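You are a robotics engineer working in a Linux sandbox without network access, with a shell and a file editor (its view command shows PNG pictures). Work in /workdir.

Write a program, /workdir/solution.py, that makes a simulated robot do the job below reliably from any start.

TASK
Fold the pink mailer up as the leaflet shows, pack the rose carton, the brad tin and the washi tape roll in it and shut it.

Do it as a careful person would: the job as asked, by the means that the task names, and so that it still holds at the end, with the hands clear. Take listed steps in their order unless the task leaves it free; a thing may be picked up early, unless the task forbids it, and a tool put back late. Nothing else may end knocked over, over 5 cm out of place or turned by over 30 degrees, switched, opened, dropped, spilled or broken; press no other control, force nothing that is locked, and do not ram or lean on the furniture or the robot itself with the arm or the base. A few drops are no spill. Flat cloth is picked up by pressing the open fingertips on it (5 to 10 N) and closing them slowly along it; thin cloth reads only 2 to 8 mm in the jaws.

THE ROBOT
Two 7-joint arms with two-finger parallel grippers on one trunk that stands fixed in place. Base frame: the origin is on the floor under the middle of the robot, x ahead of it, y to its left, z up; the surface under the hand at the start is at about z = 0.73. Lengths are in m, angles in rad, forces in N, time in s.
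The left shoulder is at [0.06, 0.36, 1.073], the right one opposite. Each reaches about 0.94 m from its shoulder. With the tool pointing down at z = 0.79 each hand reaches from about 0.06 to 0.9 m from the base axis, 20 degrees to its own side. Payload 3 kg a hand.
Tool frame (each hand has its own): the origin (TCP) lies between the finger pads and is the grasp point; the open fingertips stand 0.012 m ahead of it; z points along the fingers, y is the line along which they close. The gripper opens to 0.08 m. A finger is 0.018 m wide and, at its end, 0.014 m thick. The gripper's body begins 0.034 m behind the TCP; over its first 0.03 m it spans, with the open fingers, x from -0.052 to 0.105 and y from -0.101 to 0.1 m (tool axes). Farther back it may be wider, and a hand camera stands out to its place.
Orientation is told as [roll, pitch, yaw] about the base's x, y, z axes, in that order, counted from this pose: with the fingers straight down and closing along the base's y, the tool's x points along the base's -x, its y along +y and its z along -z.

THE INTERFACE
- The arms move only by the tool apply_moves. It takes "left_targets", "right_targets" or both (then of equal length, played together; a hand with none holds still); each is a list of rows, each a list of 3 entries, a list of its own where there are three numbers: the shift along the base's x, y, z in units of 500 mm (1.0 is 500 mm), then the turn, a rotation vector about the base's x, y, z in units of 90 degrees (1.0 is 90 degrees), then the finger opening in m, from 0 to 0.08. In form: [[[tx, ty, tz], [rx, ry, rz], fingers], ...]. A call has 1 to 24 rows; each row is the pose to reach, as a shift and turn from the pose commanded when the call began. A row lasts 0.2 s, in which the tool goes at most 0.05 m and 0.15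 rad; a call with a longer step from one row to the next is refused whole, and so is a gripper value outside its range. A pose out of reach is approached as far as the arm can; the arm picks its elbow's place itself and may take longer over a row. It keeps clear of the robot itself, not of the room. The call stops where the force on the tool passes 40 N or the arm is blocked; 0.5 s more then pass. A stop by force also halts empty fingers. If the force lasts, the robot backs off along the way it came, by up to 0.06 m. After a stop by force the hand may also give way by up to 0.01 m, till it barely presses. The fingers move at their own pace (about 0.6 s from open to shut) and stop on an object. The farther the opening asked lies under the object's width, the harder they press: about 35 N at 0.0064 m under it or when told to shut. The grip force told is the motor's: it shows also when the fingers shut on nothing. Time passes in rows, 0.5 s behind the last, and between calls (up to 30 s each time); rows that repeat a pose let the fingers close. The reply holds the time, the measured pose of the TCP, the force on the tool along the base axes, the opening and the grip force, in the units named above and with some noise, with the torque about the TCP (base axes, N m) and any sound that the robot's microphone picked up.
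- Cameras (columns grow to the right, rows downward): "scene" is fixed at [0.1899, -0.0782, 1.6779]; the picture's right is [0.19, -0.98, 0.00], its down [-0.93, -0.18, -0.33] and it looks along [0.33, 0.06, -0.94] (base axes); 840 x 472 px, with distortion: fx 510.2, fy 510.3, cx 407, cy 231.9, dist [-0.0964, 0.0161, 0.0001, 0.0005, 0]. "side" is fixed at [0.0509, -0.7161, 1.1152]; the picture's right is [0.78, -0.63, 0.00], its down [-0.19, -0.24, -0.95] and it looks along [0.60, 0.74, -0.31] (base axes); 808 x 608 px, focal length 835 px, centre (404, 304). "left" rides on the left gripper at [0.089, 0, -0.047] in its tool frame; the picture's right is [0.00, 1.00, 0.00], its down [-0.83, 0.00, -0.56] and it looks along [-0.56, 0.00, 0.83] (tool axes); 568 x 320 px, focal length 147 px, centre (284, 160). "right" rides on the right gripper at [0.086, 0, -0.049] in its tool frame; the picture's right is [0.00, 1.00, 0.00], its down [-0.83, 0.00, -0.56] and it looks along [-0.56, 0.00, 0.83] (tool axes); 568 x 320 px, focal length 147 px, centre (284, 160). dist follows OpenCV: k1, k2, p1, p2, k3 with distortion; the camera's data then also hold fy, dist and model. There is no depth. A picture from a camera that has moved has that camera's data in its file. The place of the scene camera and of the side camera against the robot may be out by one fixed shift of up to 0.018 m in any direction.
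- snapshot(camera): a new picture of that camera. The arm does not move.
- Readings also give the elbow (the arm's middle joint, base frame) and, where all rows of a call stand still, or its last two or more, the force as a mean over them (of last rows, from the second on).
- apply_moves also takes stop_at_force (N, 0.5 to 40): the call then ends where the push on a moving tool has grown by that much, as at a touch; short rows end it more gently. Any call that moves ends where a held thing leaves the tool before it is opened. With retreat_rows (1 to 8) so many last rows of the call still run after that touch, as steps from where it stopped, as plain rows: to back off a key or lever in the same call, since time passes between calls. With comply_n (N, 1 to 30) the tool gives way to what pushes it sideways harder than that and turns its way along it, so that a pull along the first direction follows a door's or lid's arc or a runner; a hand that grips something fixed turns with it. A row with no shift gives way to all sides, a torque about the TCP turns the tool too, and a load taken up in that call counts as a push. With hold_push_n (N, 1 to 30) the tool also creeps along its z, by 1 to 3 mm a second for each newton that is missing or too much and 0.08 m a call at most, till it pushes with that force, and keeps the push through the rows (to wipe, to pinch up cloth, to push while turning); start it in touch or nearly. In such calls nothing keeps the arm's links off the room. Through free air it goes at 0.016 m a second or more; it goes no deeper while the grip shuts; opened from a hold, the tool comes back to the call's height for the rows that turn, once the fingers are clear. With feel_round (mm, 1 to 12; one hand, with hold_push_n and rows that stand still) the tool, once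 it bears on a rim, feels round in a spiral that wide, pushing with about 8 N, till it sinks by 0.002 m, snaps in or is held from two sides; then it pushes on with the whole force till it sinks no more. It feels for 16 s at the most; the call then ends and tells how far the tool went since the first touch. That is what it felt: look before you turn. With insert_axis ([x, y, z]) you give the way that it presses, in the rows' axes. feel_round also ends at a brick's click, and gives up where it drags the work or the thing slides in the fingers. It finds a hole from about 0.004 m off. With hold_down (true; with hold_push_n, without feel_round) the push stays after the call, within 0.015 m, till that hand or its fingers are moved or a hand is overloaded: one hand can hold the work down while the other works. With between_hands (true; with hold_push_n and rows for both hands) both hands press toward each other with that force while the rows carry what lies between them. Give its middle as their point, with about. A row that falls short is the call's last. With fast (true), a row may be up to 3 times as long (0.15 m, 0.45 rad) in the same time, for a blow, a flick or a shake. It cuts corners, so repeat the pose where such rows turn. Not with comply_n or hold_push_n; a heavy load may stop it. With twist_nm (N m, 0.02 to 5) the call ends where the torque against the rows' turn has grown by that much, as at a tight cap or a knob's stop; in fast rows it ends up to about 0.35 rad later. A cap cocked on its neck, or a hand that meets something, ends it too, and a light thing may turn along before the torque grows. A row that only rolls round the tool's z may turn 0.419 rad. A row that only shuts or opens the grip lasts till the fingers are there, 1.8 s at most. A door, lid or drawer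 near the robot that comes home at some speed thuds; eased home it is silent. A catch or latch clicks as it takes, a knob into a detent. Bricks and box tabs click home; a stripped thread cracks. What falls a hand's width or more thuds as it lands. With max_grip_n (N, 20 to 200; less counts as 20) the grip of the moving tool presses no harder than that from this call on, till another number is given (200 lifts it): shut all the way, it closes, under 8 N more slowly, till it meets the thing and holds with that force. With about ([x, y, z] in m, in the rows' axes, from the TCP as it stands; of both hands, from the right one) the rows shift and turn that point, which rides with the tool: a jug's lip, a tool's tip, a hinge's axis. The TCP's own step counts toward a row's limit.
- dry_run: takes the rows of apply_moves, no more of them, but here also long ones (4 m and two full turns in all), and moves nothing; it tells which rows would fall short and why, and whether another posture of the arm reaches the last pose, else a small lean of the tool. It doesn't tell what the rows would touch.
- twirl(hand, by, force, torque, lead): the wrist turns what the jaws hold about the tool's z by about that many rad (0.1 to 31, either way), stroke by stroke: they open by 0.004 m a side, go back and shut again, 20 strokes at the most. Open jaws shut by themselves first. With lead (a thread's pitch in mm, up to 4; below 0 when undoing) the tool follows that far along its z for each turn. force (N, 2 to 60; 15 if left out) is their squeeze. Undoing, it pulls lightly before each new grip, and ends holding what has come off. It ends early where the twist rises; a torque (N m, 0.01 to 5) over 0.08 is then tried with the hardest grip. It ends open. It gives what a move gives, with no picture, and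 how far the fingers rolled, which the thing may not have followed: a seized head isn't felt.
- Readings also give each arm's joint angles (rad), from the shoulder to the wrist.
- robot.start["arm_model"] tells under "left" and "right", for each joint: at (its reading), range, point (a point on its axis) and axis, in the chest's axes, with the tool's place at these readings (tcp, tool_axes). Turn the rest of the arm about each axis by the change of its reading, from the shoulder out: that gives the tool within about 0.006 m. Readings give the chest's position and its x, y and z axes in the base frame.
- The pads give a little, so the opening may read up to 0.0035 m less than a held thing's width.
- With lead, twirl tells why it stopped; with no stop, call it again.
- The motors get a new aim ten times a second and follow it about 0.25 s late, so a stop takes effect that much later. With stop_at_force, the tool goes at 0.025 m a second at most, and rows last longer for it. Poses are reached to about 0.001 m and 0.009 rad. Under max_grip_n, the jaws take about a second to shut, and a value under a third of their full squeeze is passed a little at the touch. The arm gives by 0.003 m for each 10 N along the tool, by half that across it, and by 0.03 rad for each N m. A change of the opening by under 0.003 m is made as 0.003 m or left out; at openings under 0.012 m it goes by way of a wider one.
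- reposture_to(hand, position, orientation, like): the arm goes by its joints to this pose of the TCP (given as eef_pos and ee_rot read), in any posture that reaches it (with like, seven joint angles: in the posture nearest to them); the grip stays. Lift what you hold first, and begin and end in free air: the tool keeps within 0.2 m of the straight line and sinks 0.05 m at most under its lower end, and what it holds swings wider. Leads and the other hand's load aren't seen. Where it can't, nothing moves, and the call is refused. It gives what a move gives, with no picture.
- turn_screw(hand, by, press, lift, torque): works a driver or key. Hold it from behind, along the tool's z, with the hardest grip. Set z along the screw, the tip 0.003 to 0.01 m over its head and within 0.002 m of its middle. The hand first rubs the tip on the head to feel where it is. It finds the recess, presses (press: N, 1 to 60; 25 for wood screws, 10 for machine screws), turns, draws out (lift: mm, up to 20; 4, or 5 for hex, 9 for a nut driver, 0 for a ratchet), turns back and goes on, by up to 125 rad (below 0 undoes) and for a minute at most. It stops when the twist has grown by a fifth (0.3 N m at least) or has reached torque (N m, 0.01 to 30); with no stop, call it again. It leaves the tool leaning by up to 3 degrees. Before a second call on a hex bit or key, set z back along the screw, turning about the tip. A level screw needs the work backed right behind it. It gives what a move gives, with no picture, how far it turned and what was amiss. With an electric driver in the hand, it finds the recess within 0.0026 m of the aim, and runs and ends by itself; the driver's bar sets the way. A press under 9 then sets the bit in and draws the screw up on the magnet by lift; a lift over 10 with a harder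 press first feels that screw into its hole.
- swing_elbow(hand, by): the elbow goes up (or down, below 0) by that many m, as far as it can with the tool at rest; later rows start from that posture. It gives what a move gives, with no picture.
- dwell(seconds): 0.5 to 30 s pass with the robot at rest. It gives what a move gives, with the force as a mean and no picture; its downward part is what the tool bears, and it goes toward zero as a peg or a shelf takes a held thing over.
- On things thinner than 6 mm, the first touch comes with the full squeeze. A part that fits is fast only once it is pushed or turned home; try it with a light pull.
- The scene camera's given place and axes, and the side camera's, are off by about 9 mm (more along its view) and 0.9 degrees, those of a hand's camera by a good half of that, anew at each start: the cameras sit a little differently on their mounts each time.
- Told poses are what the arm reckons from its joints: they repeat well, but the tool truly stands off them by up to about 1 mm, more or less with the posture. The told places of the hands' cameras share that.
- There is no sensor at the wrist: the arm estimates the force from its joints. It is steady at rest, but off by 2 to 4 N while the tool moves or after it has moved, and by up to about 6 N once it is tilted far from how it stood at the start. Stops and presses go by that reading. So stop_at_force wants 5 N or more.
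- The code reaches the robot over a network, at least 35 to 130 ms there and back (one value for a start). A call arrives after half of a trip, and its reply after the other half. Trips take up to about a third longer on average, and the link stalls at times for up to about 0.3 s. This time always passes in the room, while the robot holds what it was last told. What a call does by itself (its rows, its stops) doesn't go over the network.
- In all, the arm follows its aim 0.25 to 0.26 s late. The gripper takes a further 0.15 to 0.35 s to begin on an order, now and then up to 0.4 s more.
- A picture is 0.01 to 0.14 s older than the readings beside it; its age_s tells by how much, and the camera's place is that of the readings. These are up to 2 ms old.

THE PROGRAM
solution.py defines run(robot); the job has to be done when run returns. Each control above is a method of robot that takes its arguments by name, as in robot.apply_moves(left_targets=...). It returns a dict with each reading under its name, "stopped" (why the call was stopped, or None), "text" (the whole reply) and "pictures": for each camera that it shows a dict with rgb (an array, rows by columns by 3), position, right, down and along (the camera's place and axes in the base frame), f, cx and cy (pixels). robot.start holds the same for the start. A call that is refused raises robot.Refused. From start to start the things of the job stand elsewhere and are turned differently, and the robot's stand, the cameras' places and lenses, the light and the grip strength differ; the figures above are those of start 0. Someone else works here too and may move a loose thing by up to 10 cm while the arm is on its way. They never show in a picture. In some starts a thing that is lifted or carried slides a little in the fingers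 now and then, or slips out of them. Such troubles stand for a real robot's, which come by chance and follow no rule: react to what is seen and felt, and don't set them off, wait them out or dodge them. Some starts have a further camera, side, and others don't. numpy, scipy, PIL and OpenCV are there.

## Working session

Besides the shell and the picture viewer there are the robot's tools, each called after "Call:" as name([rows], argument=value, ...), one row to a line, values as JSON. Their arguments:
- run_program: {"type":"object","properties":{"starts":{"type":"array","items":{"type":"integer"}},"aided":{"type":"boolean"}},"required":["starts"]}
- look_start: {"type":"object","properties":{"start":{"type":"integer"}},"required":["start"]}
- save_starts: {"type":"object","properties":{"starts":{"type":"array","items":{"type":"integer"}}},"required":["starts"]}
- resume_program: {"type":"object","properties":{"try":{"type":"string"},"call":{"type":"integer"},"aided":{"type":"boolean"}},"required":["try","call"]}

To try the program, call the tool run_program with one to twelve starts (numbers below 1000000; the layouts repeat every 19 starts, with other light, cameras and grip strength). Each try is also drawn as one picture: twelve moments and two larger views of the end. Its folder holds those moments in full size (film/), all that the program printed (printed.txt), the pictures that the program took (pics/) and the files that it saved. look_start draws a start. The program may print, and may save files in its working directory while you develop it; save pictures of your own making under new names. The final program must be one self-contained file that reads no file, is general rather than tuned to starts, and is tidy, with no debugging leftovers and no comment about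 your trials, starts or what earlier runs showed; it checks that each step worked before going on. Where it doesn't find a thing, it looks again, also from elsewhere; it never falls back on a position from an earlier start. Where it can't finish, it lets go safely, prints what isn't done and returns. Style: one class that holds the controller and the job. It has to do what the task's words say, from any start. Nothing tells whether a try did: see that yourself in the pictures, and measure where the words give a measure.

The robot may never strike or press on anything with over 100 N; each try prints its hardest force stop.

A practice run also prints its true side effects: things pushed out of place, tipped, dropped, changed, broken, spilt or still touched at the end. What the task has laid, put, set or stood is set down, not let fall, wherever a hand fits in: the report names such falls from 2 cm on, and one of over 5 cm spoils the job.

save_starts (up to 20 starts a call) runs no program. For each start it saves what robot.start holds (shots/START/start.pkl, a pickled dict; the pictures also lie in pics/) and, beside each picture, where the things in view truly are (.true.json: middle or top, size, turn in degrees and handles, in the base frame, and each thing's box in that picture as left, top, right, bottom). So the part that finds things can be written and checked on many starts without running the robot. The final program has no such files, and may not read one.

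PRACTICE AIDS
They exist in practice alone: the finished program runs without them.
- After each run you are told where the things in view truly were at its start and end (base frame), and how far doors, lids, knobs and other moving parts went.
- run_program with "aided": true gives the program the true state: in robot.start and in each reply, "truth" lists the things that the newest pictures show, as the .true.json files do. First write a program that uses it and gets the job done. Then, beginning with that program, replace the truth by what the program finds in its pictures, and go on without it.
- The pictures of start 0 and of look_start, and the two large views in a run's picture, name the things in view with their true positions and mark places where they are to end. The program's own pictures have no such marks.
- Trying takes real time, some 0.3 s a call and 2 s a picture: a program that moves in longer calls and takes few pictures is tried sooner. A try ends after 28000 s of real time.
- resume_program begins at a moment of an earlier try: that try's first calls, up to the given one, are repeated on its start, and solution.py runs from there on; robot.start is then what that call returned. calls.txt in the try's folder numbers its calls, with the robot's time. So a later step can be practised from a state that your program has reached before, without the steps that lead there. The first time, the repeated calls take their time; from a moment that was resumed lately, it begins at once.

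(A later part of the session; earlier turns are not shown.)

```bash
cd /workdir && cat src_v3/4_things.py && sed -n 1,110p src_v3/6_shut.py
```

```text
    # ------------------------------------------------------------------ finding the three things

    def spot_things(self, view, middle, size, floor, names=tuple(THINGS)):
        """The places and headings of those of the things that a picture shows standing at this height."""
        cell, half = 1.5, 25
        rgb, seen, grid = self.from_above(view, 'rgb', middle, (size, size), cell, floor + 20.5)
        colour = np.log(rgb + 8)
        warm, cool, light = colour[..., 0] - colour[..., 1], colour[..., 2] - colour[..., 1], colour.mean(2)
        slopes = [cv2.Sobel(cv2.GaussianBlur(colour, (0, 0), .7), -1, *order) / 8 for order in ((1, 0), (0, 1))]
        inside = cv2.erode(seen.astype(np.uint8), np.ones((5, 5)))
        x, y = np.meshgrid(*[cell * np.arange(-half, half + 1)] * 2)
        radius, bearing = np.hypot(x, y), np.degrees(np.arctan2(y, x))

        def edges(heading):
            strength = np.linalg.norm(slopes[0] * cos(heading) + slopes[1] * sin(heading), axis=2)
            return inside * strength / (strength + .08)

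        def mean_under(image, shape):
            return cv2.filter2D(image.astype(np.float32), -1, (shape / shape.sum()).astype(np.float32),
                                borderType=cv2.BORDER_CONSTANT)

        def line(distance):
            return np.exp(-.5 * distance ** 2)

        ring = np.mean([mean_under(edges(heading), line(radius - 22) * (np.abs(wrap(bearing - heading, 180)) < 11.25))
                        for heading in np.arange(0, 180, 22.5)], 0)
        purple = seen & (cool > .12) & (cool > .7 * warm) & (warm > -.05)
        plain = seen & (np.abs(warm) < .17) & (cool < .12) & (cool > -.3)
        bright = plain * np.clip((light - np.median(light[seen])) / .3 + .8, 0, 1)
        scores = {'washi tape roll': [(0, ring * mean_under(purple, line(radius - 19.5)))],
                  'brad tin': [(0, ring * mean_under(plain, radius < 19))], 'rose carton': []}
        for yaw in range(0, 180, 5):
            along, across = np.abs(x * cos(yaw) + y * sin(yaw)), np.abs(y * cos(yaw) - x * sin(yaw))
            outline = (mean_under(edges(yaw), line(along - 27) * (across < 19))
                       + mean_under(edges(yaw + 90), line(across - 20) * (along < 26))) / 2
            border = (along < 25) & (across < 18) & ((along > 21) | (across > 14))
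            scores['rose carton'].append((yaw, outline * mean_under(bright, border)))
        found, free = {}, np.ones(seen.shape)
        for name in ('washi tape roll', 'rose carton', 'brad tin'):
            yaw, score = max(scores[name], key=lambda pair: (pair[1] * free).max())
            score = score * free
            if score.max() > .25:
                place = grid[np.unravel_index(score.argmax(), score.shape)]
                distance = np.linalg.norm(grid - place, axis=2)
                peak = np.clip(score - .85 * score.max(), 0, None) * (distance < 4)
                found[name] = vec(*np.tensordot(peak, grid[..., :2], 2) / peak.sum(), yaw)
                free = free * (distance > 34)
        return {name: place for name, place in found.items() if name in names}

    # ------------------------------------------------------------------ packing

    def in_box(self, place):
        return (rz(-self.box[2]) @ (vec(*place[:2], 0) - vec(*self.box[:2], 0)))[:2]

    def overlook(self, place, height):
        """Put the left hand's camera straight over a place, and take a picture."""
        axes = rx(-12) @ rz(-90) @ DOWN
        self.swing_to('left', touching((place[0], place[1] + 30, height), axes, (89, 0, -47), 80), 35)
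        return self.picture('left')

    def find_thing(self, name):
        """Look for a thing on the board, then all round the mailer."""
        places = [] if self.board is None else [self.board]
        places += [self.box[:2] + offset for offset in ((0, 280), (0, 120), (120, 280), (-80, 400))]
        for place in places:
            found = self.spot_things(self.overlook(place, 290), place, 480, 6)
            if name in found and np.abs(self.in_box(found[name])).max() > 75:
                return found[name]
        raise RuntimeError(f'the {name} was not found')

    def pack(self, name, over, goal, offset, tilt):
        """Lift a thing into the free part of the box, and slide it along the floor to its place."""
        axes = rx(tilt) @ rz(90) @ DOWN

        def holding(place, height, opening=0):
            return touching((place[0], place[1] + offset, height), axes, (0, 0, 12), opening)

        def frame(place):
            return vec(*place[:2], self.box[2] + (wrap(place[2] + 90 - self.box[2], 180) if 'carton' in name else 0))

        place = self.find_thing(name)
        self.swing_to('left', self.world(holding((0, 0), 110, 65), box=frame(place)), 25)
        place = self.spot_things(self.picture('left'), place, 150, 6).get(name)
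        if place is None:
            raise RuntimeError(f'the {name} is no longer where it was')
        grasp = self.world(holding((0, 0), 17.5, 65), box=frame(place))
        self.move({'left': [shifted(grasp, z=90), shifted(grasp, z=30)]})
        self.move({'left': [grasp]}, step=10)
        self.move({'left': jaws(grasp, 0, 0)}, max_grip_n=20)
        self.lift('left', 85, step=30)
        self.go('left', [holding(over, 100)], step=30)
        self.look()
        if self.measured('left')[2] < 30:
            raise RuntimeError(f'the {name} is not in the jaws')
        self.go('left', [holding(over, 100), holding(over, 30)], step=25)
        self.go('left', [holding(over, 17), holding(goal, 16.5), holding(goal, 15.2)], step=4)
        loose = holding(goal, 15.2, THINGS[name][1] + 4)
        self.go('left', [loose] * 3 + [shifted(loose, z=85)], step=20)
        if 'carton' in name:
            self.go('left', [holding((22, 26), 60), holding((22, 26), 15)], step=20)
            self.go('left', [holding((-4.5, 26), 15)], step=5)
            self.go('left', [holding((6, 26), 15), holding((6, 26), 100)], step=30)
        self.move({'left': [self.aim['left']]}, max_grip_n=200)
        self.check_contents()

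    def check_contents(self):
        view = self.overlook(self.box[:2] - (15, 0), 230)
        self.look()
        self.contents = {name: self.in_box(place) for name, place in self.spot_things(view, self.box, 200, CARD).items()
                         if np.all(np.abs(self.in_box(place)) < (60, 36))}

    def packed(self, name):
        return name in self.contents

    # ------------------------------------------------------------------ shutting

    @staticmethod
    def on_lid(angle, pose):
        """A pose given from the middle of the lid's crease, with y along the lid and z off its inner face."""
        axes, shift = panel_frames({'back': 90.5, 'lid': angle - .5})['lid']
        return axes @ (pose[0] + vec(0, 104.4, CARD / 2)) + shift, axes @ pose[1], pose[2]

    def fold_flaps(self):
        """Crease the tuck so that it stays springy, and squeeze both wings flat so that they stay square."""
        slanted, straight = rz(-66) @ rx(90), rx(90)

        def by_wing(angle, opening=0):
            return vec(72, 0, 0) + ry(-angle) @ vec(31, 62, 0), ry(-angle) @ slanted, opening

        def by_tuck(angle, opening=0):
            return vec(20, 99.6, 0) + rx(angle) @ vec(0, 38, 0), rx(angle) @ straight, opening

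        def over_wing(x, z, opening):
            return touching((x, 62, z), slanted, (-8.7, opening / 2, 11.7), opening)

        def at_edge(angle, gap=0):
            return over_wing(73.5 + 42 * cos(angle) + gap, 42 * sin(angle) - interp(angle, (47, 90), (5, 10)), 46)

        def go(side, lid, poses, **options):
            self.go(SIDES[side], [self.on_lid(lid, pose) for pose in poses], side, **options)

        def both(left, right, **options):
            self.move({'left': [self.world(self.on_lid(*pair), -1) for pair in left],
                       'right': [self.world(self.on_lid(*pair)) for pair in right]}, **options)

        def flatten_wing(side):
            go(side, -35, [by_wing(a) for a in sweep(0, 75, 9) + [62, 49, 36]] + jaws(by_wing(36), 15, 25, 25)
               + [drawn_back(by_wing(36, 25), 36), at_edge(35, 22)], step=20)
            go(side, -35, [at_edge(35, 3)] + [at_edge(a) for a in [35] + sweep(35, 94, 7)], step=8)
            go(side, -35, [over_wing(*place) for place in ((62, 30, 40), (54, 26, 32), (46, 20, 24), (42, 14, 17), (42, 8, 10))]
               + jaws(over_wing(42, 6.5, 8), 0, 0, 0), step=5)

        lid = max(self.folds['lid'], -37)
        self.swing_to('left', self.world(self.on_lid(lid, drawn_back(by_wing(0, 50), 70)), -1))
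        go(-1, lid, [by_wing(0, 50)], step=20)
        self.pinch('left', self.on_lid(lid, by_wing(0, 50)), -1)
        go(-1, -15, [by_wing(0)])
        self.swing_to('right', self.world(self.on_lid(-15, drawn_back(by_tuck(0, 40), 60))))
        go(1, -15, [by_tuck(0, 40)], step=20)
```

```bash
cd /workdir && cat dev/sub.py dev/fake.py dev/sp3.py; ls dev runs | head -120; nproc
```

```text
def sub(f,a,b):
    import glob
    f=glob.glob('/workdir/src/%s*.py'%f)[0] if isinstance(f,int) else f
    s=open(f).read(); assert s.count(a)==1,(f,s.count(a),a); open(f,'w').write(s.replace(a,b))
"""kinematics-only stand-in: python3 dev/fake.py x y  -> joint margins, hand gaps, extents per stage"""
import sys, glob, pickle, numpy as np
sys.path.insert(0,'/workdir/dev')
SRC=''.join(open(f).read() for f in sorted(glob.glob('/workdir/src/[1-7]*.py'))); LINES=SRC.split('\n')
exec(compile(SRC,'SOL','exec'))
import traceback
def site():
    fr=[f for f in traceback.extract_stack() if f.filename=='SOL' and f.name not in ('run','move','go','swing_to','fold_box','fill_box','shut_box','lift')]
    return ' > '.join('%s:%d'%(f.name,f.lineno) for f in fr)+'  | '+(LINES[fr[-1].lineno-1].strip()[:80] if fr else '')
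import kin, model
np.set_printoptions(precision=2,suppress=True,linewidth=200)
st=pickle.load(open('/workdir/shots/0/start.pkl','rb'))
class Fake:
    class Refused(Exception): pass
    def __init__(s):
        s.start=st; s.q={h:np.array(st[h+'_joint angles']) for h in HANDS}; s.o={h:.08 for h in HANDS}; s.cmd={h:kin.ARM[h].fk(s.q[h])[:2] for h in HANDS}; s.reset(); s.t=0
    def reset(s): s.st=dict(marg=(9,),arm=9,hand=999,err=0,ext={}); s.warn={}
    def note(s):
        P={}
        for h in HANDS:
            m=kin.margin(h,s.q[h])
            if m.min()<s.st['marg'][0]: s.st['marg']=(round(float(m.min()),2),h,int(m.argmin())+1)
            if m.min()<.15: k=('j%d %s'%(m.argmin()+1,h),site()); s.warn[k]=min(s.warn.get(k,9),m.min())
            p,R=s.cmd[h]; p=(p-[0,0,.73])*1000; P[h]=(p,R,np.vstack([model.corners(a,b,5) for a,b in model.parts(s.o[h]*1000).values()])@R.T+p)
            if s.job.box is not None:
                for z in (8,28,65):
                    Q=P[h][2]; Q=Q[Q[:,2]<z][:,:2]-s.job.box[:2]
                    if len(Q): s.st['ext'][z]=np.maximum(s.st['ext'].get(z,-999),[-Q[:,0].min(),Q[:,0].max(),Q[:,1].max(),-Q[:,1].min()])
        g=kin.armgap(s.q['left'],s.q['right']); s.st['arm']=min(s.st['arm'],g)
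        if g<.04: k=('arm',site()); s.warn[k]=min(s.warn.get(k,99),g*1000)
        Q=(P['left'][2]-P['right'][0])@P['right'][1]; g=min(model.sdf(Q,a,b).min() for a,b in model.parts(s.o['right']*1000).values()); s.st['hand']=min(s.st['hand'],g)
        if g<25: k=('hand',site()); s.warn[k]=min(s.warn.get(k,99),g)
    def read(s):
        r={'stopped':None,'text':'click'}
        for h in HANDS:
            p,R=s.cmd[h]; r[h+'_eef_pos']=p; r[h+'_ee_rot']=Rotation.from_matrix(R@DOWN).as_euler('xyz'); r[h+'_opening']=max(s.o[h],.04 if s.job.carrying else .003); r[h+'_ft_force']=[0,0,30*(s.job.clicked and p[2]<.752)]; r[h+'_grasp_force']=0
        return r
    def apply_moves(s,**k):
        c0=dict(s.cmd); hs=[h for h in HANDS if h+'_targets' in k]; N=len(k[hs[0]+'_targets']); assert N<=24; s.t+=N*.2+.6
        if 'max_grip_n' in k: s.job.carrying=k['max_grip_n']<100
        for i in range(N):
            for h in hs:
                t,w,o=k[h+'_targets'][i]; p=c0[h][0]+np.array(t)*.5; R=Rotation.from_rotvec(np.array(w)*np.pi/2).as_matrix()@c0[h][1]
                assert np.linalg.norm(p-s.cmd[h][0])<.05 and np.linalg.norm(turn_between(R,s.cmd[h][1]))<.15
                s.cmd[h]=(p,R); s.o[h]=o; s.q[h],e=kin.ARM[h].ik(p,R,s.q[h]); s.st['err']=max(s.st['err'],e)
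            if i%3==0 or i==N-1: s.note()
        return s.read()
    def reposture_to(s,hand,position,orientation,like):
        q0=s.q[hand]; R=Rotation.from_euler('xyz',orientation).as_matrix()@DOWN; q1,e=kin.ARM[hand].ik(np.array(position),R,np.array(like)); s.st['err']=max(s.st['err'],e); s.t+=3
        for t in np.linspace(0,1,6): s.q[hand]=q0+(q1-q0)*t; s.cmd[hand]=kin.ARM[hand].fk(s.q[hand])[:2]; s.note()
        if np.abs(q1-q0).max()>2.6: print('   big swing',hand,q1-q0)
        return s.read()
class J(MailerPacker):
    carrying=False
    def look(s,*a,**k): pass
    def picture(s,c): pass
    def press_down(s,hand,n,reach,step=1.): s.lift(hand,-3); return True
    def meet_edge(s,hand,pose,way): s.go(hand,[pose])
    def free_spot(s,wish,near,far,left,right,nearest=0): return vec(max(X,wish[0]) if X>490 else (X if far>220 else wish[0]), np.clip(wish[1],YR+right,YL-left))
    def spot_things(s,view,middle,size,floor): return {n:vec(*middle[:2],40) for n in THINGS}
    def check_contents(s): s.overlook(s.box[:2]-(15,0),230); s.n=getattr(s,'n',0)+1; s.contents=dict.fromkeys(list(THINGS)[:s.n])
    def find_blank(s):
        for h in HANDS: s.swing_to(h,s.vantage(h,(470,-130),170,300),40)
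        s.box=vec(X0,Y0,YAW); s.board=vec(X+80,YL+130)
        for turn in (65,0,-65): s.move({h:[s.vantage(h,s.box,130,220,turn)] for h in HANDS})
        s.rep('find')
    def rep(s,what):
        r=s.robot; print('%-26s t=%3.0f'%(what,r.t),s.box.round(),r.st['marg'],'arm %.0f hand %.0f err %.0f'%(r.st['arm']*1000,r.st['hand'],r.st['err']*1000),{z:v.astype(int).tolist() for z,v in r.st['ext'].items()} if EXT else '')
        for k,v in r.warn.items(): print('      !',k[0],'%.2f'%v,k[1])
        r.reset()
    def ensure(s,what,done,step,*a): 
        step(*a)
        while 'turn' in what and not done(): step(*a)
        s.rep(what); s.k=getattr(s,'k',0)+1
        if N and s.k>=N[0]: raise SystemExit
X,YL,YR,X0,Y0,YAW=map(float,sys.argv[1:7]); EXT='e' in sys.argv; N=[int(a[1:]) for a in sys.argv[7:] if a[0]=='n']
f=Fake(); f.job=J(f); f.job.run()
exec(open('/workdir/dev/off.py').read())
for n in range(19):
    st=pickle.load(open('/workdir/shots/%d/start.pkl'%n,'rb')); j=Off(st); j.robot.pics=st['pictures']; v=MailerPacker.picture(j,'left')
    tr=json.load(open(glob.glob('/workdir/shots/%d/pics/*scene.true.json'%n)[0])); tr=tr['things'] if isinstance(tr,dict) else tr
    T={x['name']:vec(*x['centre'][:2])*1000 for x in tr if x['name'] in THINGS}
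    b=j.spot_things(v,T['brad tin'],400,6); out=[]
    for k,(s,p) in b.items():
        e=p[:2]-T[k]; px=j.project(v,vec(*T[k],26))[0]
        out.append('%s %s %.2f'%(k.split()[-1],'OK' if np.abs(e).max()<16 else 'false',s)+' (%d,%d)'%tuple(px))
    print(n,' | '.join(out))
dev:
b.py
bias.py
e1.py
e10.py
e11.py
e12.py
e13.py
e14.py
e15.py
e16.py
e17.py
e18.py
e19.py
e2.py
e20.py
e21.py
e22.py
e23.py
e24.py
e25.py
e26.py
e27.py
e28.py
e3.py
e4.py
e5.py
e6.py
e7.py
e8.py
e9.py
fake.py
fit2.py
fitcoll.py
geo.py
hook.py
kin.py
l.py
lib.py
m.py
mk.sh
model.py
off.py
rect.py
replay.py
shut.py
sp.py
sp2.py
sp3.py
sp4.py
stages.py
sub.py
t1.py
t2.py
t3.py
t4.py
t5.py
t6.py
t7.py
t8.py
v1.py
v2.py
x1.py
xa.py

runs:
002_start16
003_start2
004_start7
005_start7
006_start6
007_start6
008_start6
009_start6
010_start13
011_start4
012_start13
013_start13
014_start13
015_start13
016_start13
017_start13
018_start13
019_start13
020_start13
021_start13
022_start13
023_start13
024_start13
025_start13
026_start13
027_start13
028_start13
029_start13
030_start13
031_start13
032_start13
033_start13
034_start13
035_start13
036_start13
037_start13
038_start13
039_start13
040_start13
041_start13
042_start13
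043_start13
044_start13
045_start13
046_start13
047_start13
048_start13
049_start13
050_start5
051_start5
052_start5
053_start5
054_start5
055_start5
2
```

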